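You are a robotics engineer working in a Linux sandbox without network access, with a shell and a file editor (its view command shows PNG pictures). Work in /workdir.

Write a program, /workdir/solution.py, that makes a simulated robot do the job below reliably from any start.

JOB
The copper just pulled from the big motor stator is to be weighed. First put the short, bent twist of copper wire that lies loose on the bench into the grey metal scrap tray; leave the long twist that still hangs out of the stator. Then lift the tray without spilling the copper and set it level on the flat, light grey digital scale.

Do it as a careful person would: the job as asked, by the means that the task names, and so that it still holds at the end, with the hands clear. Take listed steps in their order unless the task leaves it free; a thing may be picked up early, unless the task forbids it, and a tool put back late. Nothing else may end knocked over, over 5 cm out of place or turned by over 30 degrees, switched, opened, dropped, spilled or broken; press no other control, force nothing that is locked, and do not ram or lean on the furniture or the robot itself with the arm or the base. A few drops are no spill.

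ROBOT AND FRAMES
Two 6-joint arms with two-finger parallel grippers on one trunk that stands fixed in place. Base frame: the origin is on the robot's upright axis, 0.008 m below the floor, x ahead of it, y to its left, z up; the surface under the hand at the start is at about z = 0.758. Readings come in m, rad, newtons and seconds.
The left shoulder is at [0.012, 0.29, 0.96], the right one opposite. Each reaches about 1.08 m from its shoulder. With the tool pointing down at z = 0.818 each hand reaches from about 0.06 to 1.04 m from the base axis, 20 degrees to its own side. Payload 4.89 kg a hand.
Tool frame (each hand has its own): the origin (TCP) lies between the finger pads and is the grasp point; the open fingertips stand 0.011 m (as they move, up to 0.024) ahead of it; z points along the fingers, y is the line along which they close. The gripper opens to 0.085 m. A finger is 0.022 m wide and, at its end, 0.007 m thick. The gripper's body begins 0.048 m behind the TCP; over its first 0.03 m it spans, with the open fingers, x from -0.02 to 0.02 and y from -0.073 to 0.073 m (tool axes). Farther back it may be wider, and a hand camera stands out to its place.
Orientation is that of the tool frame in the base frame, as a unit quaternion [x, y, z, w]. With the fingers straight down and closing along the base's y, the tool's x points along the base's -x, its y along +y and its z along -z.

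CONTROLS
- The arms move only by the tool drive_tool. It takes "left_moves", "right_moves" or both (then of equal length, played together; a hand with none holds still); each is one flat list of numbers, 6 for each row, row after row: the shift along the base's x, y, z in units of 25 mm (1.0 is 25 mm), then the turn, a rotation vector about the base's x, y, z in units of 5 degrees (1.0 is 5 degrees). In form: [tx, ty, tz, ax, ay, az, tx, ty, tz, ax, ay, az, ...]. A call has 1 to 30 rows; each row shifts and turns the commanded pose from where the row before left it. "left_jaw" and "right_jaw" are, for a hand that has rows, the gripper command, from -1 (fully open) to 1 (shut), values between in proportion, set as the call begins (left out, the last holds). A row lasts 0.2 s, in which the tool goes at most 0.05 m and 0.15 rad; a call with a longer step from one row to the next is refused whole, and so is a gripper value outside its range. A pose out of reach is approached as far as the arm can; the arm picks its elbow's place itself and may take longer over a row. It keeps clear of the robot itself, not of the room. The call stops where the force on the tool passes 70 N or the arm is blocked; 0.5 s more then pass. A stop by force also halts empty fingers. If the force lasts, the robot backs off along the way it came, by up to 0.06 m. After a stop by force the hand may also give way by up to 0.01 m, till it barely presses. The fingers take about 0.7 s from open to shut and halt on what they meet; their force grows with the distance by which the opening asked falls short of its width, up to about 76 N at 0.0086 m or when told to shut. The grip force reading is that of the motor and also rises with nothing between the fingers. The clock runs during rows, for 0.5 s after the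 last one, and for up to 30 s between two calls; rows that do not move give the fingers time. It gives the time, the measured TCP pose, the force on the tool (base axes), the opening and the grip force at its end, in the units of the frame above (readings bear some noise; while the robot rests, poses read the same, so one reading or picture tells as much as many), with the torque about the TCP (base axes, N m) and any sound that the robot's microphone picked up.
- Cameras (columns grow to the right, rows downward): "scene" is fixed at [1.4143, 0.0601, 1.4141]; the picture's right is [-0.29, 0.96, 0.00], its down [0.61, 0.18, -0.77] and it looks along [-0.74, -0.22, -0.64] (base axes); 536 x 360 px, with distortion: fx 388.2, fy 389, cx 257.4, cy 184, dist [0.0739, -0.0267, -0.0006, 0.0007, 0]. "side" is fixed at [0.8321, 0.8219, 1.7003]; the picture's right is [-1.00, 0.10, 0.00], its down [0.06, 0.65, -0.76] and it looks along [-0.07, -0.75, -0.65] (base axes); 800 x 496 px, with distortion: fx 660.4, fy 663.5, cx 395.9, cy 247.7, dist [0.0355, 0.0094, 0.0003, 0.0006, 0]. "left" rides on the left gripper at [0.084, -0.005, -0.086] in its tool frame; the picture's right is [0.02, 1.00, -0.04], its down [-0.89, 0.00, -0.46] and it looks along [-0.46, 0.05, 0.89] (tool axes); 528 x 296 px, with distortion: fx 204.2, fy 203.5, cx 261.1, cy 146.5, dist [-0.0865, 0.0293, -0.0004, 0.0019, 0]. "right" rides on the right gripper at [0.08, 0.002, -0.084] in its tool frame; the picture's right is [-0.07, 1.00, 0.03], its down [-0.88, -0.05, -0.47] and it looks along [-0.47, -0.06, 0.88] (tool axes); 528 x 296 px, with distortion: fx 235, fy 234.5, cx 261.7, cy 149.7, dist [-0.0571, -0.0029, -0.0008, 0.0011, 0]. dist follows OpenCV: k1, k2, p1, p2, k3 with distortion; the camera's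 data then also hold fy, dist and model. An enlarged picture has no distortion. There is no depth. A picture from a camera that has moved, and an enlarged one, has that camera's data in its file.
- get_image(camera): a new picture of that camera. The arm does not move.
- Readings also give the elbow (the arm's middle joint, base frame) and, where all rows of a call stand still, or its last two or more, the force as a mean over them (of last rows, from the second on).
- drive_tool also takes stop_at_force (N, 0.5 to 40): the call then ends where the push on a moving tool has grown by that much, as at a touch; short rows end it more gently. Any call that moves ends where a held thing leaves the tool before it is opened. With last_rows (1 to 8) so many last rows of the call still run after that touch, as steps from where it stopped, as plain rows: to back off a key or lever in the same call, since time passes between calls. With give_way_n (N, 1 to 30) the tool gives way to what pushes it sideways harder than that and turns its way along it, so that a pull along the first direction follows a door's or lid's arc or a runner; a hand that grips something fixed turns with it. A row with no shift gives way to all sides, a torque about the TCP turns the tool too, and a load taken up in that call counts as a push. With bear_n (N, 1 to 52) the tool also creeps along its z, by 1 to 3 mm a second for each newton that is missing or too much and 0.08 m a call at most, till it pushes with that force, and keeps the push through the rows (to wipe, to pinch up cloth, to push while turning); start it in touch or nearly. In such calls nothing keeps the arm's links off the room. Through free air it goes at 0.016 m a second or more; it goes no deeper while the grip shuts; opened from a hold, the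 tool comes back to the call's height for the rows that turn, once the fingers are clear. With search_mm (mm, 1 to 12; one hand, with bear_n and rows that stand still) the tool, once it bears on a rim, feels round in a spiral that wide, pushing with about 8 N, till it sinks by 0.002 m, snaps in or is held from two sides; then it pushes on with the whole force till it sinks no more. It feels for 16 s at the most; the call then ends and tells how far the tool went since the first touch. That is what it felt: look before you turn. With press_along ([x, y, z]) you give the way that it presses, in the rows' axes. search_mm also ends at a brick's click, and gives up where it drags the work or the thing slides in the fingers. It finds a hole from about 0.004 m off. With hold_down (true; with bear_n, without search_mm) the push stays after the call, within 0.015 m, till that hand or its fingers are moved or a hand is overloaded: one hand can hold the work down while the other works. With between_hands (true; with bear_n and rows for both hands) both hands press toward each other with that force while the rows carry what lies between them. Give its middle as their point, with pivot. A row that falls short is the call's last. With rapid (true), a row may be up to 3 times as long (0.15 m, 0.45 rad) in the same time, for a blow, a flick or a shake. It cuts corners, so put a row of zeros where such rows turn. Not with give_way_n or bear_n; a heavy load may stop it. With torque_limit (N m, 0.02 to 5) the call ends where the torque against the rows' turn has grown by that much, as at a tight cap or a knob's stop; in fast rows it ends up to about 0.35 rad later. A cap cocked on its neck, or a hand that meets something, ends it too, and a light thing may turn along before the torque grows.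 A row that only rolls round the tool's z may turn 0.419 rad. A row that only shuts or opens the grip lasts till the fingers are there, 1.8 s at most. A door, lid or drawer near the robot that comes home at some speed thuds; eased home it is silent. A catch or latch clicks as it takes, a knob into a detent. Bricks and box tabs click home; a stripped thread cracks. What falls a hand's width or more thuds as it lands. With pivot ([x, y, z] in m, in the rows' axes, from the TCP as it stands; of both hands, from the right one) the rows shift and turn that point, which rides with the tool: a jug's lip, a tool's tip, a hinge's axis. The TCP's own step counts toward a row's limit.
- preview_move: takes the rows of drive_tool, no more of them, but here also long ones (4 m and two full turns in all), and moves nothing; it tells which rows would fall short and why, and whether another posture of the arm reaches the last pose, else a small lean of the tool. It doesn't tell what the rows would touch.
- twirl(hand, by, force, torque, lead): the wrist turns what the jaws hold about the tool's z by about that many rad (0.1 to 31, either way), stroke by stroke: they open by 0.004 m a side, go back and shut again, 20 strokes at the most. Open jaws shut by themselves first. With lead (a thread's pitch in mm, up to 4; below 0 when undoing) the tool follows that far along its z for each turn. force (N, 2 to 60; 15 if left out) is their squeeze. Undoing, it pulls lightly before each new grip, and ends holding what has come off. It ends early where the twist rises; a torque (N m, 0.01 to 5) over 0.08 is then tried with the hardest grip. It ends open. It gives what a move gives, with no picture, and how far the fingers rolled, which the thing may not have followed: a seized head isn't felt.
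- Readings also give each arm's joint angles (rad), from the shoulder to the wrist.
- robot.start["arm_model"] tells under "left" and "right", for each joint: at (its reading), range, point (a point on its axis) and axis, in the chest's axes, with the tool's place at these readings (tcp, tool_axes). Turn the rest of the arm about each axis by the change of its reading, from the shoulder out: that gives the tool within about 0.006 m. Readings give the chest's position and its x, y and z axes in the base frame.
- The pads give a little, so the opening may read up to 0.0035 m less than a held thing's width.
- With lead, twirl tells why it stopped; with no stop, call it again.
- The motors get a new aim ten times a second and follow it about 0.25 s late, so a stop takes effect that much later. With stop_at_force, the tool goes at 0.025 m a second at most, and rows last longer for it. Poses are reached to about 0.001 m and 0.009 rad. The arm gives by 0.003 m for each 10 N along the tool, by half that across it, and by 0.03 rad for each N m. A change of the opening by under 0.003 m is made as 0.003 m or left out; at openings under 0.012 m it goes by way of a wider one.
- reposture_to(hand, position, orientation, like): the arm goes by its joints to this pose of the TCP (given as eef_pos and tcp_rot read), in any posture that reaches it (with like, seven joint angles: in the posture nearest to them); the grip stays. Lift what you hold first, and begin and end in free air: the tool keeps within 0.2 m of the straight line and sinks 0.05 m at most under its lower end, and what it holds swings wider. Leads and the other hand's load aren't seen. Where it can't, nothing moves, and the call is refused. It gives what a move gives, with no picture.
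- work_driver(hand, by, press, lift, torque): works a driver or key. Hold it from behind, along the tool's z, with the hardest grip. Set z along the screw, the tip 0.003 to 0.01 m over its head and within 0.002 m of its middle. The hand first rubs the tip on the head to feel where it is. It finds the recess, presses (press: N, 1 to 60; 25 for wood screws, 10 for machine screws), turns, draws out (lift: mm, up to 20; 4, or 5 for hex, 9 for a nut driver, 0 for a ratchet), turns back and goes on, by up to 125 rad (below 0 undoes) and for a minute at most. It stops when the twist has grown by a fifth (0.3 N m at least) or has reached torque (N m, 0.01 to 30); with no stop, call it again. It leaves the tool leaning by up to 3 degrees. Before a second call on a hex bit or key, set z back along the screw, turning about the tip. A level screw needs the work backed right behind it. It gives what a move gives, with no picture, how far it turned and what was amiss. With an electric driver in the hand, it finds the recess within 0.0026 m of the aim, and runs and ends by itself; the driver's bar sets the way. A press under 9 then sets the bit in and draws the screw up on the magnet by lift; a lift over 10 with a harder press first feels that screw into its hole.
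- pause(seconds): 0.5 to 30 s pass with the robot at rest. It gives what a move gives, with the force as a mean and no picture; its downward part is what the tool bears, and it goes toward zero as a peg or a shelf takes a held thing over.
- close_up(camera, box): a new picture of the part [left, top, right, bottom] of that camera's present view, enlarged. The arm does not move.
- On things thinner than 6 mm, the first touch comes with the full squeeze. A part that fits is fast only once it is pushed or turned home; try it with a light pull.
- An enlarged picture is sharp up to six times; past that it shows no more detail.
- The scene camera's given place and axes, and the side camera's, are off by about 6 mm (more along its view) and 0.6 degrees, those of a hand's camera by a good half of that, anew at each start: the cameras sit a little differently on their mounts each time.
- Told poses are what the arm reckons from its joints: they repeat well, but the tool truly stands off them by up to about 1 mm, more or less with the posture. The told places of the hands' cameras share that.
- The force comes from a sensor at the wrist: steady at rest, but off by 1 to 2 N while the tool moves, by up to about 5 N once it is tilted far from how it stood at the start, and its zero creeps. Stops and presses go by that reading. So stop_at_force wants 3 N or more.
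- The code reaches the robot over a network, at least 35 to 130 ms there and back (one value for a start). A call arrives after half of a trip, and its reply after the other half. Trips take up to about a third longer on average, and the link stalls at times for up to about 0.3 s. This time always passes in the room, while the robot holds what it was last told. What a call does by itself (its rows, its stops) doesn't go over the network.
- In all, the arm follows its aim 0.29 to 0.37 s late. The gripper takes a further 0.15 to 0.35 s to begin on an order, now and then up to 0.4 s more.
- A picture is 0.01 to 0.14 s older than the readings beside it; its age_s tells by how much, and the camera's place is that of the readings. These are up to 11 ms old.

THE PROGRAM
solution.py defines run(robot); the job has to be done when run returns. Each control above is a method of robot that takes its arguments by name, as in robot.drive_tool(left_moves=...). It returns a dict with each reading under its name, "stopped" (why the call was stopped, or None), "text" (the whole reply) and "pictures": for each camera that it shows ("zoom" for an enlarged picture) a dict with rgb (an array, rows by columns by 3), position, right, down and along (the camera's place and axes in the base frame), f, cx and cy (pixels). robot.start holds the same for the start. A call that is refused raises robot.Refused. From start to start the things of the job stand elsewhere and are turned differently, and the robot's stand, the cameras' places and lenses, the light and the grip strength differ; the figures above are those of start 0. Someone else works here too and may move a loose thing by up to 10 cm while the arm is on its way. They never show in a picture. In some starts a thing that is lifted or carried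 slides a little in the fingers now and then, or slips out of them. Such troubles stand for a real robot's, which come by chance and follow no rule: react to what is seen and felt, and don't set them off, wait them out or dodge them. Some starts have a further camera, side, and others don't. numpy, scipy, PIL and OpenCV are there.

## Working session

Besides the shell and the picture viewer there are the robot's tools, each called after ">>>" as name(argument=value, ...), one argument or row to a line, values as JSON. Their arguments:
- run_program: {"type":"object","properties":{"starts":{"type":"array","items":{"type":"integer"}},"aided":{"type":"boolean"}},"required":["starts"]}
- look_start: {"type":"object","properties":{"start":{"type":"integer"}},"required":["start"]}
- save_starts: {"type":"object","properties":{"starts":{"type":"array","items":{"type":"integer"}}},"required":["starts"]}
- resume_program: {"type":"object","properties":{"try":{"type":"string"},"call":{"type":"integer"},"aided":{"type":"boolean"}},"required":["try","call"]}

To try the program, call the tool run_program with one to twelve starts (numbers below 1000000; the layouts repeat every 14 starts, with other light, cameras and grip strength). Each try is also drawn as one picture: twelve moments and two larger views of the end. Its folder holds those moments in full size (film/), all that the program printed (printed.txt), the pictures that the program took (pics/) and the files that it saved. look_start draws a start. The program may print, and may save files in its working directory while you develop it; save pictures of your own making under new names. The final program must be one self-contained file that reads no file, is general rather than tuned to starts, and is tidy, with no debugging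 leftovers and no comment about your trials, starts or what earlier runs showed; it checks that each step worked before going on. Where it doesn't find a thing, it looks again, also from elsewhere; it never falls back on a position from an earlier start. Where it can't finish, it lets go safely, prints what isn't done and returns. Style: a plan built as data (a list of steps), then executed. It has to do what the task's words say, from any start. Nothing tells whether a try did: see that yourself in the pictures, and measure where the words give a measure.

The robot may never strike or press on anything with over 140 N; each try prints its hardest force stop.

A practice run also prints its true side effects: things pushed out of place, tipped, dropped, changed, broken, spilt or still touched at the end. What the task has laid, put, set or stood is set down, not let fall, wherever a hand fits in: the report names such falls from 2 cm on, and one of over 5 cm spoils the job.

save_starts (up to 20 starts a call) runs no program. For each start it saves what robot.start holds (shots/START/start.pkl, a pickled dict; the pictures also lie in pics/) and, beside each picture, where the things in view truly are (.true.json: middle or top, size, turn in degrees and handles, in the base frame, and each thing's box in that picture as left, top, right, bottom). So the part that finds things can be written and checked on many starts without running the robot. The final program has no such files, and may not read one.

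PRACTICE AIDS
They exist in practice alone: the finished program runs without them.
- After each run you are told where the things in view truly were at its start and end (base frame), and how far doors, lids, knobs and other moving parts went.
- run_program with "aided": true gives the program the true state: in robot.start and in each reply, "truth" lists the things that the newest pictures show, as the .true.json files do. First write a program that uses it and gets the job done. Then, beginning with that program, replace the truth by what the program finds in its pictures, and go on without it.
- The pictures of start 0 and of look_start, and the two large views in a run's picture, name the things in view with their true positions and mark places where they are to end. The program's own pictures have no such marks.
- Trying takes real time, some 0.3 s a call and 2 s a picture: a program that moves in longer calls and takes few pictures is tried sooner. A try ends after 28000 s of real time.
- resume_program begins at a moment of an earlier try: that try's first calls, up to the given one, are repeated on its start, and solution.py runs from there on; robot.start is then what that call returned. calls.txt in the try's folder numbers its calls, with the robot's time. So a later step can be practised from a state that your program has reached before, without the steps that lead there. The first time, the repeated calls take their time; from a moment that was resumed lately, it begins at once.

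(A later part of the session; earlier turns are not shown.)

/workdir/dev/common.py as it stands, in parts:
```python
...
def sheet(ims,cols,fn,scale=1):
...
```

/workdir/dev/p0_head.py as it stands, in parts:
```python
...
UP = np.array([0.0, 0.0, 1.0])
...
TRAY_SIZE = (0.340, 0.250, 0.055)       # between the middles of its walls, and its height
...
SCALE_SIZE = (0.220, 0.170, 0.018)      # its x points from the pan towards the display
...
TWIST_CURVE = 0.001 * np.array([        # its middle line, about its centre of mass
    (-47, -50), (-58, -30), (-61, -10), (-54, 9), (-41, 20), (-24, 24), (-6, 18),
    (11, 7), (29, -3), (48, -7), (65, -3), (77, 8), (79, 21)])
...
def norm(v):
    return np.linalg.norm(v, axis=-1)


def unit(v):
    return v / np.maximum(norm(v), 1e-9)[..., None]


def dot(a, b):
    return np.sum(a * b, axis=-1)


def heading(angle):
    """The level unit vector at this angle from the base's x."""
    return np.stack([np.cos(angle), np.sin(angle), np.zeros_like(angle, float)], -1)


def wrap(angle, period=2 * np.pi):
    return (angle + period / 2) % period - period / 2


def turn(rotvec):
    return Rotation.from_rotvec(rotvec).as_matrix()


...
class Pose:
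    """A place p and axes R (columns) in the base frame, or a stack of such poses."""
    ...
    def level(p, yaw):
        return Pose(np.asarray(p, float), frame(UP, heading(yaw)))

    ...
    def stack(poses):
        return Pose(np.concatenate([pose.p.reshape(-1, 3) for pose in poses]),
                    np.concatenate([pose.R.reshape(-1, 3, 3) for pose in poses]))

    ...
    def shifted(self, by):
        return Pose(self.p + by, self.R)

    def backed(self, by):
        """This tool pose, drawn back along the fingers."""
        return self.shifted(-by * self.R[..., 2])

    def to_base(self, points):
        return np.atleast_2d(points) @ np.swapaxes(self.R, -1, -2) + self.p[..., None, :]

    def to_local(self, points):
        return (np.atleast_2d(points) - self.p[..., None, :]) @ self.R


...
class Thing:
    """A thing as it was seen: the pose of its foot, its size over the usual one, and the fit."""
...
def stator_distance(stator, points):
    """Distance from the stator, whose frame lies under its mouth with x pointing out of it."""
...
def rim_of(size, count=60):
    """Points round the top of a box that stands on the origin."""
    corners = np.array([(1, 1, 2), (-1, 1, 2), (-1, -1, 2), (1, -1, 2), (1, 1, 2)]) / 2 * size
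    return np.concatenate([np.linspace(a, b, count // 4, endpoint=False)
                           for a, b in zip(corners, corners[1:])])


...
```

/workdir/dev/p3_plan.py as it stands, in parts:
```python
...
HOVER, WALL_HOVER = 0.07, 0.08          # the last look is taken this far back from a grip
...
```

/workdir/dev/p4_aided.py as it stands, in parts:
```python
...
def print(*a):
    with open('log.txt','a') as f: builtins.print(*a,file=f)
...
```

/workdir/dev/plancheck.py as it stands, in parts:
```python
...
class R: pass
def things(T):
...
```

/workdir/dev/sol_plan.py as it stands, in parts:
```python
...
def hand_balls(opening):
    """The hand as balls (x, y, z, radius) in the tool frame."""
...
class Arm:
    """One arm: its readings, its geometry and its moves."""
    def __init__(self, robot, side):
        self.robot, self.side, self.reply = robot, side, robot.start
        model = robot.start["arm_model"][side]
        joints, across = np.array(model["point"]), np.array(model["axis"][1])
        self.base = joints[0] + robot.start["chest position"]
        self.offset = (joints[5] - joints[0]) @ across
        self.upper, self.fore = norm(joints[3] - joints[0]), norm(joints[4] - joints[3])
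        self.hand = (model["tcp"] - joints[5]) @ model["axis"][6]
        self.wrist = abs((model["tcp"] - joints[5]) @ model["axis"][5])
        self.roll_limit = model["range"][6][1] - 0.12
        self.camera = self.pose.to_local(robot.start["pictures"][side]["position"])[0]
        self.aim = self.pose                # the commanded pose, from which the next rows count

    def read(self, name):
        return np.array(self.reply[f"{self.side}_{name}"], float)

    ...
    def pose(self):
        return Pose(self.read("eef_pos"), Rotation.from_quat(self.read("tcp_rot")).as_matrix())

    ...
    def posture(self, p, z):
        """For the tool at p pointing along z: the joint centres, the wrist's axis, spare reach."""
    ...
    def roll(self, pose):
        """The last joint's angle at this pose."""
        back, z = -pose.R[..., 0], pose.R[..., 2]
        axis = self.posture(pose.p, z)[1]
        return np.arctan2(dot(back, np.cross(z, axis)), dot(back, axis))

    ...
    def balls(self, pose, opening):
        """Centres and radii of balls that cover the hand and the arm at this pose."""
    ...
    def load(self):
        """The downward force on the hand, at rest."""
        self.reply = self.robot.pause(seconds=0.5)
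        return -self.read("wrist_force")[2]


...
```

View /workdir/dev/a.png

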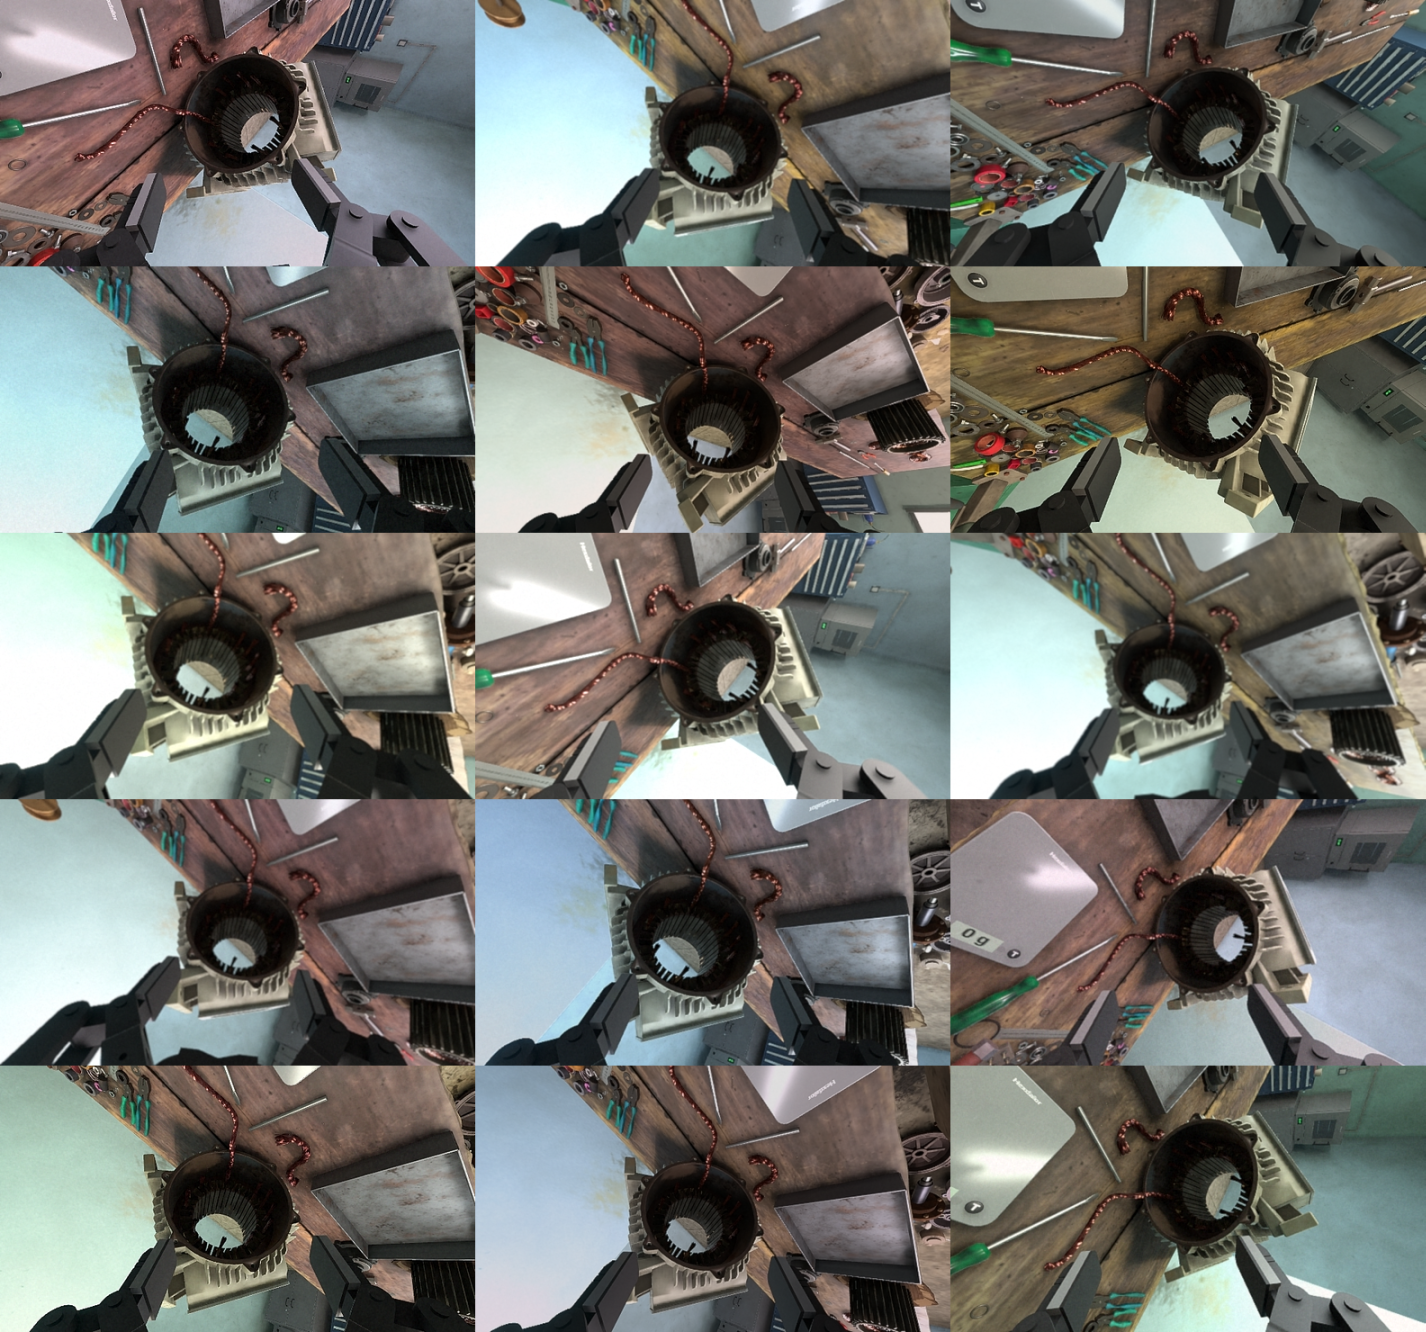

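```bash
cd /workdir/dev && cat > t.py <<'E'
from plancheck import *
import pickle
for n in (6,13,9):
    r=R();r.start,T=load(n);a=Arm(r,'left')
    tray,scale,twist,stator,z=things(T)
    print(a.offset,a.wrist,a.hand,a.upper,a.fore,'elbow',a.posture(a.pose.p,a.pose.R[:,2])[0][2],r.start['left_elbow'])
    D=pickle.load(open(f'../runs/010_start{n}/data.pkl','rb'))
    d=[d for d in D if d['tag']=='hover'][0];p=Pose(*d['hand']['left'][:2]).backed(-HOVER)
    c,rad=a.balls(p,.042);g=stator_distance(stator,c)-rad;print(g.round(3),len(hand_balls(.04)));i=g.argmin();print(i,stator.pose.to_local(c[i]),a.posture(p.p,p.R[:,2])[2],a.roll(p))
    print(stator.pose.to_local(np.array(a.posture(p.p,p.R[:,2])[0])))
print(T['motor stator'],stator.pose.to_local(T['motor stator']['centre']))
E
python3 t.py
```

```text
-0.13398306999999995 0.10002925000000003 -0.24204199999999998 0.4250430684060146 0.3920325879311566 elbow [0.334 0.597 1.233] [0.049, 0.404, 1.3849]
[0.042 0.135 0.046 0.058 0.071 0.034 0.036 0.038 0.041 0.046 0.048 0.05
 0.053 0.041 0.045 0.056 0.028 0.034 0.045 0.043 0.041 0.04  0.056 0.054
 0.052 0.052 0.035 0.035 0.042 0.024 0.03  0.77  0.711 0.652 0.595 0.538
 0.483 0.43  0.378 0.378 0.379 0.389 0.389 0.347 0.31  0.278 0.255 0.241
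 0.239 0.248 0.248 0.219 0.199 0.199 0.173 0.152] 31
29 [[ 0.04  -0.128  0.128]] -0.10999431116965863 -0.19802582697665158
[[ 0.796 -0.421  0.216]
 [ 0.413 -0.274 -0.018]
 [ 0.365 -0.399 -0.018]
 [ 0.005 -0.262 -0.237]
 [ 0.053 -0.137 -0.237]
 [-0.035 -0.103 -0.203]]
-0.133999 0.09998896999999994 -0.24199711000000002 0.42508788503084866 0.39201466809291713 elbow [0.351 0.616 1.2  ] [0.081, 0.4261, 1.3839]
[0.042 0.135 0.046 0.058 0.072 0.034 0.035 0.038 0.041 0.046 0.047 0.049
 0.052 0.041 0.045 0.056 0.028 0.034 0.044 0.042 0.04  0.039 0.055 0.053
 0.052 0.051 0.034 0.034 0.042 0.024 0.03  0.725 0.67  0.615 0.56  0.507
 0.455 0.404 0.354 0.354 0.356 0.366 0.366 0.327 0.293 0.265 0.245 0.235
 0.235 0.246 0.246 0.217 0.197 0.197 0.171 0.151] 31
29 [[ 0.04  -0.128  0.129]] -0.07062970756362552 -0.1160345319278408
[[ 0.772 -0.336  0.219]
 [ 0.4   -0.229 -0.017]
 [ 0.363 -0.358 -0.017]
 [ 0.017 -0.257 -0.237]
 [ 0.054 -0.129 -0.237]
 [-0.036 -0.103 -0.202]]
-0.13402151999999998 0.09999680000000001 -0.24200655999999998 0.4251016466681822 0.3920323838664352 elbow [0.28  0.673 1.221] [0.024, 0.3679, 1.3799]
[0.037 0.13  0.038 0.047 0.058 0.036 0.037 0.038 0.041 0.048 0.048 0.05
 0.052 0.039 0.042 0.051 0.021 0.026 0.046 0.043 0.041 0.039 0.056 0.054
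 0.052 0.051 0.033 0.031 0.036 0.017 0.022 0.718 0.664 0.611 0.559 0.508
 0.458 0.409 0.362 0.362 0.363 0.373 0.373 0.336 0.304 0.276 0.256 0.244
 0.242 0.25  0.25  0.222 0.203 0.203 0.177 0.158] 31
29 [[ 0.033 -0.126  0.127]] -0.040202567490196794 -0.12264090518222254
[[ 0.763 -0.346  0.202]
 [ 0.405 -0.236 -0.025]
 [ 0.366 -0.364 -0.025]
 [ 0.033 -0.262 -0.236]
 [ 0.073 -0.133 -0.236]
 [-0.019 -0.105 -0.209]]Traceback (most recent call last):
  File "/workdir/dev/t.py", line 11, in <module>
    print(T['motor stator'],stator.pose.to_local(T['motor stator']['centre']))
          ~^^^^^^^^^^^^^^^^
KeyError: 'motor stator'
```

```bash
cd /workdir/dev && python3 - <<'E'
s=open('p2_arm.py').read()
s=s.replace('''        self.hand = (model["tcp"] - joints[5]) @ model["axis"][6]
        self.wrist = abs((model["tcp"] - joints[5]) @ model["axis"][5])
''','''        self.wrist, self.hand = np.abs(np.dot(model["axis"][5:], model["tcp"] - joints[5]))
''')
open('p2_arm.py','w').write(s)
E
cat p0_head.py p2_arm.py p3_plan.py > sol_plan.py; cat > t.py <<'E'
from plancheck import *
for n in (6,3):
    r=R();r.start,T=load(n)
    for s in('left','right'):
        a=Arm(r,s)
        print(a.offset,a.wrist,a.hand,'elbow',a.posture(a.pose.p,a.pose.R[:,2])[0][2],r.start[s+'_elbow'],a.roll(a.pose),r.start[s+'_joint angles'][-1])
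E
python3 t.py; python3 plancheck.py | grep -A3 "^6 \|^9 \|^10 \|^13 \|^4 \|^11 \|^12 \|^5 "
```

```text
-0.13398306999999995 0.10002925000000001 0.24204199999999998 elbow [0.045 0.41  1.384] [0.049, 0.404, 1.3849] 0.576044514100468 -0.576
0.13397666 0.10004629 0.24207762 elbow [ 0.131 -0.376  1.377] [0.1271, -0.3688, 1.3768] 0.564403559569284 0.564
-0.13396727 0.10001663999999998 0.24205326 elbow [0.207 0.332 1.349] [0.2033, 0.3261, 1.3488] -0.5381512293369741 0.538
0.13403898 0.09996537000000004 0.24200733000000002 elbow [-0.031 -0.354  1.37 ] [-0.0271, -0.348, 1.3699] -0.6314645847389388 -0.632
4 tray [0.969 0.076]  l c1.99 lean33 gap0.045 berth True; r c0.19 lean12 gap0.023 berth True;
    bank 0 left [ 0.    -0.125  0.027] lean0 off0.032 turn-60 room0.017 0.3s
    bank 20 left [ 0.    -0.125  0.027] lean0 off0.032 turn-60 room0.017 0.3s
    bank 40 left [ 0.    -0.125  0.027] lean0 off0.032 turn-60 room0.017 0.3s
5 tray [ 1.004 -0.131]  r c0.19 lean12 gap0.024 berth True;
    bank 0 right [ 0.005 -0.125  0.029] lean12 off0.032 turn-59 room0.021 0.4s
    bank 20 right [ 0.005 -0.125  0.029] lean12 off0.032 turn-59 room0.021 0.3s
    bank 40 right [ 0.005 -0.125  0.029] lean12 off0.032 turn-59 room0.021 0.3s
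6 tray [0.773 0.612]  l c0.23 lean12 gap0.022 berth True;
    bank 0 left [ 0.    -0.125  0.027] lean0 off0.032 turn-54 room0.030 0.3s
    bank 20 left [ 0.    -0.125  0.027] lean0 off0.032 turn-54 room0.030 0.3s
    bank 40 left [ 0.    -0.125  0.027] lean0 off0.032 turn-54 room0.030 0.3s
--
9 tray [0.699 0.71 ]  l c0.22 lean8 gap0.017 berth True;
    bank 0 left [ 0.    -0.125  0.027] lean0 off0.032 turn-48 room0.035 0.3s
    bank 20 left [ 0.    -0.125  0.027] lean0 off0.032 turn-48 room0.035 0.3s
    bank 40 left [ 0.    -0.125  0.027] lean0 off0.032 turn-48 room0.039 0.3s
10 tray [0.123 0.979]  l c0.15 lean8 gap0.017 berth True;
    bank 0 left [ 0.    -0.125  0.027] lean0 off0.032 turn-68 room0.012 0.3s
    bank 20 left [ 0.    -0.125  0.027] lean0 off0.032 turn-68 room0.012 0.3s
    bank 40 left [ 0.    -0.125  0.027] lean0 off0.032 turn-68 room0.012 0.3s
11 tray [1.016 0.029]  r c0.19 lean12 gap0.024 berth True;
    bank 0 left [ 0.005 -0.125  0.029] lean12 off0.038 turn-59 room0.013 1.2s
    bank 20 left [ 0.005 -0.125  0.029] lean12 off0.038 turn-59 room0.013 1.1s
    bank 40 left [ 0.005 -0.125  0.029] lean12 off0.038 turn-59 room0.013 1.1s
12 tray [0.971 0.018]  r c0.19 lean12 gap0.024 berth True;
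    bank 0 left [ 0.    -0.125  0.027] lean0 off0.032 turn-51 room0.033 0.3s
    bank 20 left [ 0.    -0.125  0.027] lean0 off0.032 turn-51 room0.033 0.3s
    bank 40 left [ 0.    -0.125  0.027] lean0 off0.032 turn-51 room0.033 0.3s
13 tray [0.714 0.701]  l c0.22 lean12 gap0.023 berth True;
    bank 0 left [ 0.    -0.125  0.027] lean0 off0.034 turn-61 room0.019 0.6s
    bank 20 left [ 0.    -0.125  0.027] lean0 off0.034 turn-61 room0.019 0.5s
    bank 40 left [ 0.    -0.125  0.027] lean0 off0.034 turn-61 room0.019 0.5s
```

```bash
cd /workdir/dev && cat > t.py <<'E'
from plancheck import *
for n in range(20):
    st,T=load(n); tray,scale,twist,stator,z=things(T)
    o=[]
    for c in('scene','side'):
        if c in st['pictures']:
            p=st['pictures'][c];q=np.array(p['position'])+np.array(p['along'])*(0.75-p['position'][2])/p['along'][2]
            o.append('%s aim %s at %s %s'%(c,tray.pose.to_local(q)[0,:2].round(2),tray.pose.to_local(p['position'])[0].round(2),p['rgb'].shape[:2]))
    print(n,T['copper scrap tray'].get('size'),T.get('scrap scale',{}).get('size'),*o)
E
python3 t.py; cd ..; python3 - <<'E'
import pickle,sys,glob;sys.path.insert(0,'dev')
from common import *
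ims=[]
for s in (1,4,7,24):
    D=pickle.load(open(f'runs/010_start{s}/data.pkl','rb'))
    ims+=[d['pic']['rgb'] for d in D if d['tag'] in('wall','closed','end') and d['cam'] in('left','right')]
ims+=[cv2.imread(f)[...,::-1] for f in sorted(glob.glob('runs/012_start6/pics/*zoom*.png'))[-1:]]
sheet(ims,3,'dev/a.png',0.7)
E
```

```text
0 [0.343, 0.253, 0.055] [0.17, 0.22, 0.018] scene aim [ 0.29 -0.15] at [-0.44  0.21  0.66] (360, 536) side aim [ 0.29 -0.02] at [-0.53 -0.75  0.94] (496, 800)
1 [0.343, 0.253, 0.055] [0.17, 0.22, 0.018] scene aim [ 0.3  -0.06] at [-0.32 -0.4   0.82] (360, 536) side aim [ 0.26 -0.18] at [0.59 0.35 0.82] (496, 800)
2 [0.343, 0.253, 0.055] [0.17, 0.22, 0.018] scene aim [ 0.27 -0.16] at [-0.43  0.21  0.66] (360, 536) side aim [ 0.29 -0.05] at [-0.3  -0.55  0.77] (496, 800)
3 [0.343, 0.253, 0.055] None scene aim [ 0.23 -0.26] at [-0.4   0.06  0.84] (360, 536) side aim [ 0.17 -0.26] at [ 1.19 -0.01  1.05] (496, 800)
4 [0.343, 0.253, 0.055] [0.17, 0.22, 0.018] scene aim [ 0.27 -0.09] at [-0.35 -0.48  0.75] (360, 536) side aim [ 0.28 -0.13] at [-0.85 -0.3   1.4 ] (496, 800)
5 [0.343, 0.253, 0.055] [0.17, 0.22, 0.018] scene aim [ 0.3  -0.11] at [-0.23 -0.42  0.9 ] (360, 536) side aim [ 0.23 -0.13] at [0.54 0.24 0.9 ] (496, 800)
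6 [0.343, 0.253, 0.055] None scene aim [ 0.26 -0.24] at [0.73 0.21 0.91] (360, 536) side aim [ 0.36 -0.12] at [-0.55  0.13  1.18] (496, 800)
7 [0.343, 0.253, 0.055] [0.17, 0.22, 0.018] scene aim [ 0.29 -0.13] at [-0.49 -0.36  0.66] (360, 536) side aim [ 0.3  -0.15] at [-0.92 -0.03  1.34] (496, 800)
8 [0.343, 0.253, 0.055] [0.17, 0.22, 0.018] scene aim [ 0.28 -0.19] at [-0.42 -0.22  0.81] (360, 536) side aim [ 0.21 -0.18] at [0.76 0.12 0.81] (496, 800)
9 [0.343, 0.253, 0.055] [0.17, 0.22, 0.018] scene aim [ 0.22 -0.19] at [0.85 0.32 1.2 ] (360, 536) side aim [ 0.3  -0.07] at [-0.68  0.15  1.54] (496, 800)
10 [0.343, 0.253, 0.055] [0.17, 0.22, 0.018] scene aim [ 0.41 -0.11] at [-0.58 -0.07  1.25] (360, 536) side aim [ 0.3  -0.06] at [-0.19 -0.59  0.99] (496, 800)
11 [0.343, 0.253, 0.055] [0.17, 0.22, 0.018] scene aim [ 0.32 -0.04] at [-0.45 -0.47  0.62] (360, 536) side aim [ 0.14 -0.23] at [1.18 0.4  0.79] (496, 800)
12 [0.343, 0.253, 0.055] [0.17, 0.22, 0.018] scene aim [ 0.27 -0.15] at [-0.5   0.07  0.65] (360, 536) side aim [ 0.2  -0.28] at [0.65 0.39 0.72] (496, 800)
13 [0.343, 0.253, 0.055] [0.17, 0.22, 0.018] scene aim [ 0.16 -0.2 ] at [0.96 0.17 0.72] (360, 536) side aim [ 0.27 -0.05] at [-0.56  0.02  1.15] (496, 800)
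14 [0.343, 0.253, 0.055] [0.17, 0.22, 0.018] scene aim [ 0.25 -0.14] at [-0.47 -0.02  0.71] (360, 536) side aim [ 0.34 -0.12] at [-1.05 -0.42  1.16] (496, 800)
15 [0.343, 0.253, 0.055] [0.17, 0.22, 0.018] scene aim [ 0.25 -0.17] at [-0.44 -0.02  0.77] (360, 536) side aim [ 0.31 -0.06] at [-0.6  -0.69  0.94] (496, 800)
16 [0.343, 0.253, 0.055] [0.17, 0.22, 0.018] scene aim [ 0.3  -0.08] at [-0.26 -0.42  0.89] (360, 536) side aim [ 0.26 -0.16] at [-0.52  0.05  1.17] (496, 800)
17 [0.343, 0.253, 0.055] [0.17, 0.22, 0.018] scene aim [ 0.39 -0.04] at [-0.14 -0.84  0.87] (360, 536) side aim [ 0.25 -0.24] at [-0.39 -0.16  0.92] (496, 800)
18 [0.343, 0.253, 0.055] [0.17, 0.22, 0.018] scene aim [ 0.24 -0.08] at [-0.36 -0.35  0.8 ] (360, 536) side aim [ 0.26 -0.19] at [0.67 0.34 0.8 ] (496, 800)
19 [0.343, 0.253, 0.055] [0.17, 0.22, 0.018] scene aim [ 0.16 -0.22] at [0.89 0.19 0.63] (360, 536) side aim [ 0.32 -0.16] at [-0.5  -0.23  0.68] (496, 800)
```

View /workdir/dev/a.png

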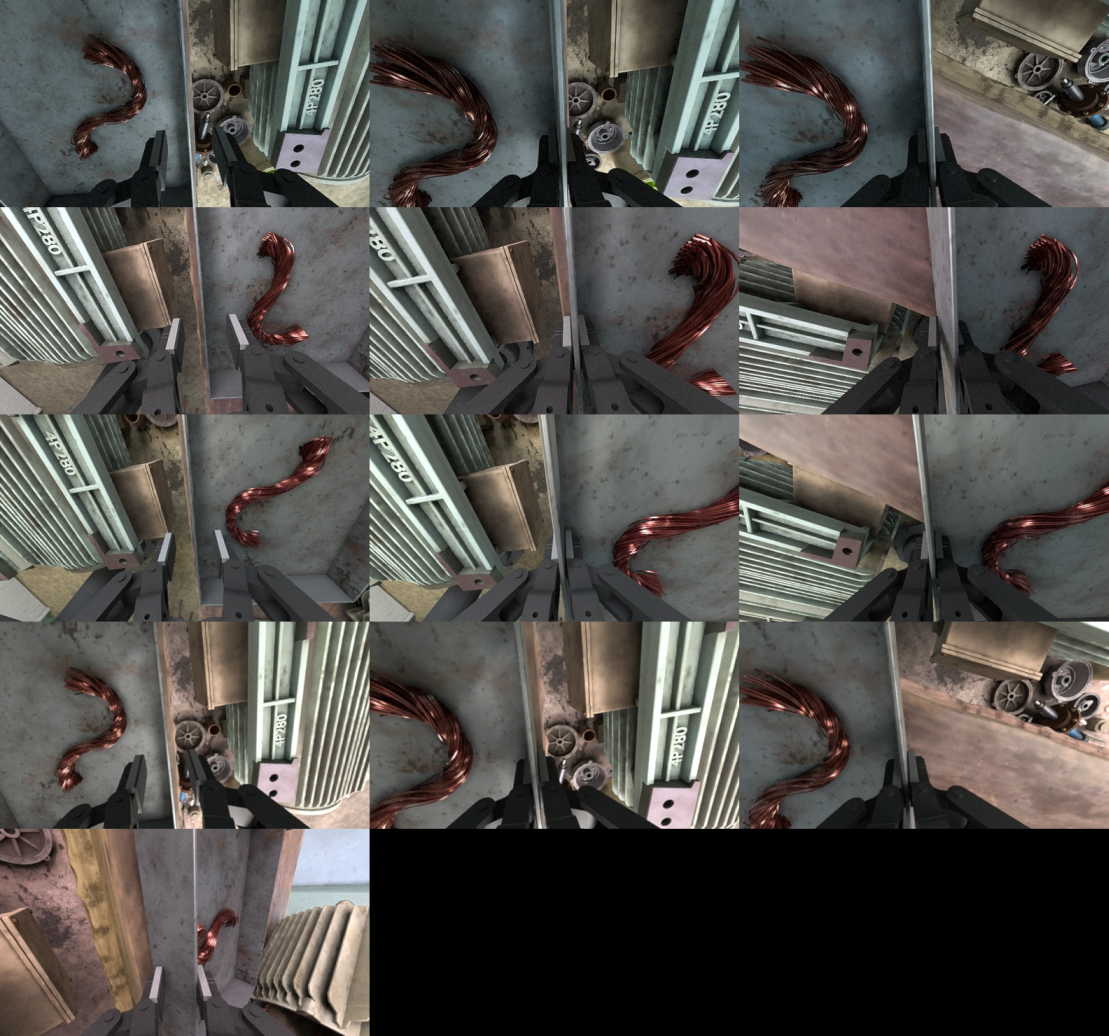

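```bash
cd /workdir/dev && cat > p1_vision.py <<'E'
# ---------------------------------------------------------------- seeing

LIGHT, WARMTH, REDNESS = range(3)       # a picture's tones: log brightness, red/blue and red/green


def blur(image, sigma):
    return cv2.GaussianBlur(np.float32(image), (0, 0), sigma)


def known_mean(values, axis):
    """The mean of those values that are not NaN, or zero where there is none."""
    return np.nansum(values, axis) / np.maximum(np.isfinite(values).sum(axis), 1)


def known_blur(image, sigma):
    return blur(np.nan_to_num(image), sigma) / (blur(np.isfinite(image), sigma) + 1e-6)


class View:
    """A picture and its camera. What the robot, given as balls, hides in it is NaN."""

    def __init__(self, picture, centres, radii):
        self.camera = Pose(np.array(picture["position"], float),
                           np.transpose([picture[axis] for axis in ("right", "down", "along")]))
        self.f, self.middle = picture["f"], np.array([picture["cx"], picture["cy"]])
        red, green, blue = np.moveaxis(np.log(blur(picture["rgb"], 0.7) + 12), -1, 0)
        self.tones = np.dstack([(red + green + blue) / 3, red - blue, red - green])
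        rows, columns = np.mgrid[2:red.shape[0] + 2:4, 2:red.shape[1] + 2:4]
        rays = unit(np.dstack([columns, rows, np.full(rows.shape, self.f)]) - (*self.middle, 0))
        centres = self.camera.to_local(centres)
        apart = norm(centres) > radii + 0.01
        centres, radii = centres[apart], radii[apart]
        hidden = (rays @ centres.T > np.sqrt(dot(centres, centres) - radii ** 2)).any(-1)
        self.tones[hidden.repeat(4, 0).repeat(4, 1)[:red.shape[0], :red.shape[1]]] = np.nan

    def pixels(self, points):
        local = (points - self.camera.p) @ self.camera.R
        return self.middle + self.f * local[..., :2] / np.maximum(local[..., 2:], 1e-3)

    def read(self, pixels):
        return cv2.remap(self.tones, np.float32(np.clip(pixels, -9, 9999)), None, cv2.INTER_LINEAR,
                         borderValue=(np.nan,) * 3)

    def at(self, points):
        """The tones at a table of points."""
        return self.read(self.pixels(points))


class Plane:
    """A level square of cells, on which pictures are laid out and shapes are searched for."""

    def __init__(self, middle, reach, cell):
        steps = np.arange(-reach, reach, cell)
        self.cell = cell
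        self.points = middle + np.dstack([*np.meshgrid(steps, steps), np.zeros(2 * steps.shape)])

    def mean_over(self, image, shape):
        """For each cell, the image's mean over these points put there."""
        cells = np.round(shape[:, :2] / self.cell).astype(int)
        half = np.abs(cells).max()
        kernel = np.zeros((2 * half + 1, 2 * half + 1), np.float32)
        np.add.at(kernel, (cells[:, 1] + half, cells[:, 0] + half), 1 / len(cells))
        return cv2.filter2D(np.float32(image), -1, kernel, borderType=cv2.BORDER_CONSTANT)

    def edges(self, tones):
        """Edge strength up to 1, as the cosine and sine of twice the edge's direction."""
        down, across = np.gradient(tones[..., :2] * (1, 1.5), axis=(0, 1))
        field = np.dstack([(down ** 2 - across ** 2).sum(-1), (-2 * down * across).sum(-1)])
        return field / (norm(field)[..., None] + 0.05 ** 2)

    def peaks(self, scores, count):
        """(layer, place, score) of the best cells in a stack of scores, some way apart."""
        best = np.max(scores, 0)
        rows, columns = np.nonzero(best == ndimage.maximum_filter(best, int(0.05 / self.cell)))
        order = np.argsort(-best[rows, columns])[:count]
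        return [(np.argmax(scores[:, row, column]), self.points[row, column], best[row, column])
                for row, column in zip(rows[order], columns[order])]


def find_box(views, size, near, reach):
    """Level poses, the likeliest first, of a grey box of this size that stands near a point."""
    plane = Plane(near + size[2] * UP, reach + size[0] * 0.7, 0.004)
    tones = np.array([view.at(plane.points) for view in views])
    edges = blur(known_mean([plane.edges(layer) for layer in tones], 0), 0.8)
    warmth = known_mean([layer - known_blur(layer, 40) for layer in tones[..., WARMTH]], 0)
    greyness, roughness = np.tanh(-warmth / 0.08), norm(edges)
    rim = rim_of(size, 240)
    face = np.concatenate([rim * share for share in np.arange(0.3, 0.9, 0.05)])
    yaws, scores = np.radians(np.arange(0, 180, 4)), []
    for yaw in yaws:
        turned = Pose.level((0, 0, 0), yaw)
        along = edges @ heading(2 * yaw)[:2]
        sides = [plane.mean_over(sign * along, side)
                 for sign, side in zip((1, -1, 1, -1), np.split(turned.to_base(rim), 4))]
        scores.append(np.mean(np.sort(sides, 0)[:3], 0)
                      + plane.mean_over(0.3 * greyness - 0.5 * roughness, turned.to_base(face)))
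    return [Thing(Pose.level(place - size[2] * UP, yaws[layer]), np.ones(3), score)
            for layer, place, score in plane.peaks(np.array(scores), 3)]


def edge_marks(view, pieces, reach):
    """For short straight pieces (pairs of points): where the picture shows an edge beside each
    within this reach, the direction across it, pixels to the metre, and the edge's clearness."""
    ends = view.pixels(pieces)
    along = ends[:, 1] - ends[:, 0]
    across = unit(along[:, ::-1] * (1, -1))
    zoom = view.f / norm(pieces[:, 0] - view.camera.p)
    pitch = np.maximum(0.0006 * zoom, 0.4)[:, None]
    offsets = np.arange(-50, 51) * pitch
    profile = np.mean([view.read((ends[:, 0] + share * along)[:, None]
                                 + offsets[..., None] * across[:, None])
                       for share in np.linspace(0, 1, 9)], 0)[..., :2] * (1, 1.5)
    step, ridge = (ndimage.gaussian_filter1d(profile - known_mean(profile, 1)[:, None], 2.2, 1, order)
                   * 2.2 ** order for order in (1, 2))
    energy = np.sqrt(dot(step, step) + 3 * np.minimum(ridge[..., LIGHT], 0) ** 2)
    seen = np.isfinite(energy[:, 50])
    energy = np.nan_to_num(energy)
    crests = (energy == ndimage.maximum_filter1d(energy, 5, 1)) * energy ** 2 / (energy ** 2 + 0.03 ** 2)
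    crests *= np.exp(-0.5 * (offsets / np.maximum(reach * zoom, 1.2)[:, None]) ** 2)
    shift = np.take_along_axis(offsets, crests.argmax(1)[:, None], 1)
    return (ends.mean(1) + shift * across, across, zoom, np.where(seen, crests.max(1), np.nan))


def fit_outline(views, outline, spread, reach):
    """The parameters, of about this spread, that lay outline(parameters) on the views' edges,
    and for each view and piece how clear the edge there is (NaN where it is hidden)."""
    spread = np.array(spread)
    guess = np.zeros(len(spread))
    for width in np.geomspace(reach, 0.002, 5):
        marks = [edge_marks(view, outline(guess * spread), width) for view in views]

        def misses(x):
            pieces = outline(x * spread)
            parts = [x]
            for view, (found, across, zoom, clearness) in zip(views, marks):
                miss = dot(view.pixels(pieces).mean(1) - found, across) / (zoom * width + 1)
                parts.append(2 * np.nan_to_num(clearness) * np.arctan(2 * miss))
            return np.concatenate(parts)

        guess = least_squares(misses, guess, max_nfev=12).x
    pieces = outline(guess * spread)
    return guess * spread, np.array([edge_marks(view, pieces, 0.003)[3] for view in views])


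def pieces_of(loop):
    return np.stack([loop, np.roll(loop, -1, 0)], 1)


def nudged(pose, about, change):
    """The pose shifted by change[:3] and turned by change[3:6] about a point."""
    return Pose(about + change[:3], turn(change[3:6])) @ pose.shifted(-about)


def fit_thing(views, thing, loop, spread, reach=0.008, about=None):
    """The thing moved so that this loop on it lies on the views' edges. The spread is that of
    its shift, its turn and its growth."""
    def changed(change, score=0.0):
        pose = nudged(thing.pose, thing.pose.p if about is None else about, change)
        return Thing(pose, thing.growth * (1 + change[6]), score)

    change, clearness = fit_outline(views, lambda x: pieces_of(changed(x).at(loop)), spread, reach)
    return changed(change, known_mean(clearness, 0).mean())

E
cat > vcommon.py <<'E'
import sys,time,pickle,glob,os
sys.path.insert(0,'/workdir/dev')
src=''.join(open('/workdir/dev/'+f).read() for f in('p0_head.py','p1_vision.py','p2_arm.py','p3_plan.py'))
open('/workdir/dev/sol_plan.py','w').write(src)
from plancheck import *
from common import sheet
def sets(pat='runs/0*_start*/data.pkl'):
    for f in sorted(glob.glob('/workdir/'+pat)):
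        yield f.split('/')[-2],pickle.load(open(f,'rb'))
_r=R();_r.start,_=load(0);ARMS={s:Arm(_r,s) for s in('left','right')}
def view(d):
    b=[ARMS[s].balls(Pose(p,R_),w) for s,(p,R_,w) in d['hand'].items()]
    v=View(d['pic'],np.concatenate([x[0] for x in b]),np.concatenate([x[1] for x in b])); v.rgb=d['pic']['rgb']; return v
def draw(v,loops):
    im=v.rgb.copy(); im[np.isnan(v.tones[...,0])]//=2; im[np.isnan(v.tones[...,0]),2]+=60
    for pts,c in loops:
        for q in v.pixels(pts): cv2.circle(im,tuple(int(round(x*16)) for x in np.clip(q,-99,2000)),12,c,-1,cv2.LINE_AA,4)
    return im
def err(a,b,per=np.pi): return '%s %.1f t%.1f g%.3f s%.2f'%(((a.pose.p-b.pose.p)*1000).round().astype(int),np.degrees(wrap(a.pose.yaw-b.pose.yaw,per)),np.degrees(a.pose.tilt),a.growth[0],a.score)
E
cat > v1.py <<'E'
from vcommon import *
ims=[]
for n,D in sets():
    T=[d for d in D if d['tag']=='hover'][0]['T']; tray,scale,twist,stator,z=things(T)
    for tags in ([('first','scene')],[('first',c) for c in('scene','side','left','right')]):
        V=[view(d) for d in D if (d['tag'],d['cam']) in tags]
        c=V[0].camera; near=c.p+c.R[:,2]*(0.75-c.p[2])/c.R[2,2]
        t=time.time();a=find_box(V,TRAY_SIZE,near,0.6);b=find_box(V,SCALE_SIZE,near,0.6)
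        print(n,len(V),err(a[0],tray),'%.2f'%a[1].score,'|',err(b[0],scale),'%.2f'%b[1].score,'%.1fs'%(time.time()-t))
    ims+=[draw(V[0],[(a[0].at(rim_of(TRAY_SIZE)),(0,255,0)),(b[0].at(rim_of(SCALE_SIZE)),(255,255,0))])]
sheet(ims,4,'a.png',0.65)
E
python3 v1.py
```

```text
006_start10 1 [-17   9   7] -1.0 t0.0 g1.000 s0.92 0.38 | [-26  16   7] 0.0 t0.0 g1.000 s1.04 0.55 4.1s
006_start10 4 [-5  1  7] -1.0 t0.0 g1.000 s0.66 0.32 | [-10   0   7] 0.0 t0.0 g1.000 s0.62 0.50 4.4s
006_start11 1 [-3 21  4] -1.0 t0.0 g1.000 s0.82 0.40 | [ 1 35  4] -1.0 t0.0 g1.000 s1.03 0.60 4.2s
006_start11 4 [-7  1  4] 3.0 t0.0 g1.000 s0.65 0.33 | [1 3 4] -1.0 t0.0 g1.000 s0.65 0.41 4.4s
006_start3 1 [ 4 -1 -1] 0.0 t0.0 g1.000 s0.67 0.46 | [ 3  7 -1] -2.0 t0.0 g1.000 s1.00 0.45 4.1s
006_start3 4 [-16  -1  -1] 0.0 t0.0 g1.000 s0.66 0.42 | [-5  7 -1] -2.0 t0.0 g1.000 s0.73 0.46 4.1s
010_start1 1 [-5  2 -4] -1.0 t0.0 g1.000 s0.76 0.49 | [-4  8 -4] -2.0 t0.0 g1.000 s0.99 0.50 4.0s
010_start1 4 [-1  2 -4] -1.0 t0.0 g1.000 s0.80 0.51 | [-4  0 -4] 2.0 t0.0 g1.000 s0.80 0.48 4.1s
010_start12 1 [-2  1 -8] 1.0 t0.0 g1.000 s0.76 0.51 | [-7  4 -8] 0.0 t0.0 g1.000 s0.98 0.44 3.9s
010_start12 4 [-2  1 -8] 1.0 t0.0 g1.000 s0.67 0.30 | [-3  4 -8] 0.0 t0.0 g1.000 s0.82 0.44 4.3s
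010_start13 1 [  5 -17   9] 1.0 t0.0 g1.000 s0.86 0.65 | [ 5 -6  9] -1.0 t0.0 g1.000 s0.86 0.63 4.0s
010_start13 4 [-3 -1  9] 1.0 t0.0 g1.000 s0.81 0.24 | [-3  6  9] -1.0 t0.0 g1.000 s0.76 0.46 4.3s
010_start2 1 [ 0 -3  7] 2.0 t0.0 g1.000 s0.75 0.36 | [ 2 -2  7] 1.0 t0.0 g1.000 s1.00 0.50 4.1s
010_start2 4 [-4  1  7] 2.0 t0.0 g1.000 s0.71 0.33 | [-2  2  7] 1.0 t0.0 g1.000 s0.79 0.39 4.3s
010_start24 1 [-6 -8  7] -1.0 t0.0 g1.000 s0.83 0.65 | [-11  -2   7] 0.0 t0.0 g1.000 s0.94 0.50 4.2s
010_start24 4 [-6 -4  7] -1.0 t0.0 g1.000 s0.78 0.41 | [-11  -2   7] 0.0 t0.0 g1.000 s0.89 0.47 4.5s
010_start25 1 [-8  3  4] -1.0 t0.0 g1.000 s0.80 0.39 | [-4  5  4] -1.0 t0.0 g1.000 s1.02 0.48 4.1s
010_start25 4 [-4  3  4] -1.0 t0.0 g1.000 s0.82 0.32 | [-4  1  4] -1.0 t0.0 g1.000 s0.93 0.44 4.3s
010_start4 1 [4 6 5] 2.0 t0.0 g1.000 s0.76 0.40 | [10 12  5] 0.0 t0.0 g1.000 s1.04 0.45 4.1s
010_start4 4 [-4  6  5] 2.0 t0.0 g1.000 s0.73 0.33 | [-2  0  5] 0.0 t0.0 g1.000 s0.81 0.49 4.3s
010_start5 1 [-10 -11   2] 1.0 t0.0 g1.000 s0.83 0.38 | [ -7 -10   2] 0.0 t0.0 g1.000 s1.01 0.47 4.1s
010_start5 4 [-6 -7  2] 1.0 t0.0 g1.000 s0.82 0.37 | [-3 -2  2] 0.0 t0.0 g1.000 s0.85 0.49 4.3s
010_start6 1 [  7 -10   6] -1.0 t0.0 g1.000 s0.89 0.66 | [ 3 -6  6] 0.0 t0.0 g1.000 s0.96 0.66 4.1s
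010_start6 4 [ -5 -10   6] -1.0 t0.0 g1.000 s0.71 0.21 | [-5 -2  6] 0.0 t0.0 g1.000 s0.86 0.48 4.3s
010_start7 1 [-6 -1 -9] -2.0 t0.0 g1.000 s0.71 0.40 | [-12   0  -9] -1.0 t0.0 g1.000 s0.96 0.47 4.1s
010_start7 4 [-2  3 -9] 2.0 t0.0 g1.000 s0.74 0.45 | [ 0  0 -9] -1.0 t0.0 g1.000 s0.74 0.46 4.3s
010_start8 1 [5 6 8] -2.0 t0.0 g1.000 s0.85 0.43 | [15  5  8] -1.0 t0.0 g1.000 s1.04 0.51 4.2s
010_start8 4 [-7 -6  8] -2.0 t0.0 g1.000 s0.73 0.30 | [-1 -3  8] -1.0 t0.0 g1.000 s0.81 0.51 4.8s
010_start9 1 [  6 -14  -8] -1.0 t0.0 g1.000 s0.83 0.65 | [  3 -11  -8] 2.0 t0.0 g1.000 s0.93 0.62 4.5s
010_start9 4 [ 6 -2 -8] -1.0 t0.0 g1.000 s0.74 0.42 | [-1 -3 -8] 2.0 t0.0 g1.000 s0.81 0.48 4.7s
```

View /workdir/dev/a.png

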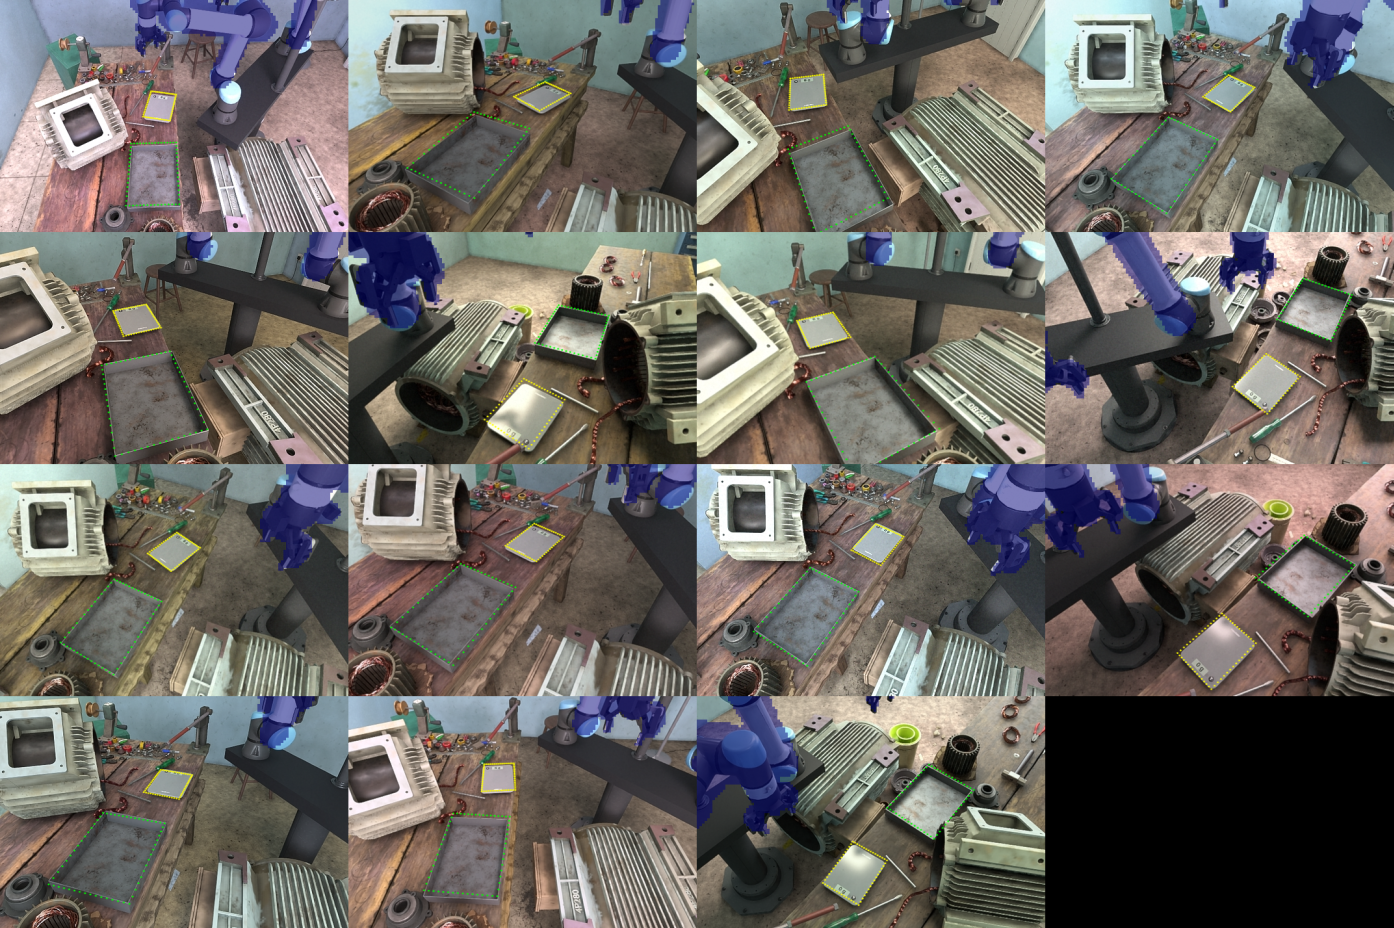

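```bash
cd /workdir/dev && cat > v2.py <<'E'
from vcommon import *
ims=[];ims2=[]
for n,D in sets():
    T=[d for d in D if d['tag']=='hover'][0]['T']; tray,scale,twist,stator,z=things(T)
    v=view([d for d in D if d['tag']=='scale'][0])
    X,Y=np.meshgrid(np.arange(-.14,.14,.001),np.arange(.11,-.11,-.001))
    P=scale.pose.to_base(np.c_[X.ravel(),Y.ravel(),0*X.ravel()+.018]).reshape(*X.shape,3)
    ims.append(cv2.remap(v.rgb,np.float32(v.pixels(P)),None,cv2.INTER_CUBIC))
    v=view([d for d in D if d['tag']=='twist'][0])
    X,Y=np.meshgrid(np.arange(-.11,.11,.001),np.arange(.07,-.09,-.001))
    P=twist.at(np.c_[X.ravel(),Y.ravel(),0*X.ravel()+.009]).reshape(*X.shape,3)
    im=cv2.remap(v.rgb,np.float32(v.pixels(P)),None,cv2.INTER_CUBIC)
    for p in TWIST_CURVE: cv2.circle(im,(int(p[0]*1000+110),int(70-p[1]*1000)),1,(0,255,0),-1)
    t=np.nan_to_num(v.at(P));ims2+=[im,np.uint8(np.clip(t[...,2]*350,0,255))]
sheet(ims,5,'a.png');sheet(ims2,6,'b.png')
E
python3 v2.py
```

```text
(no output)
```

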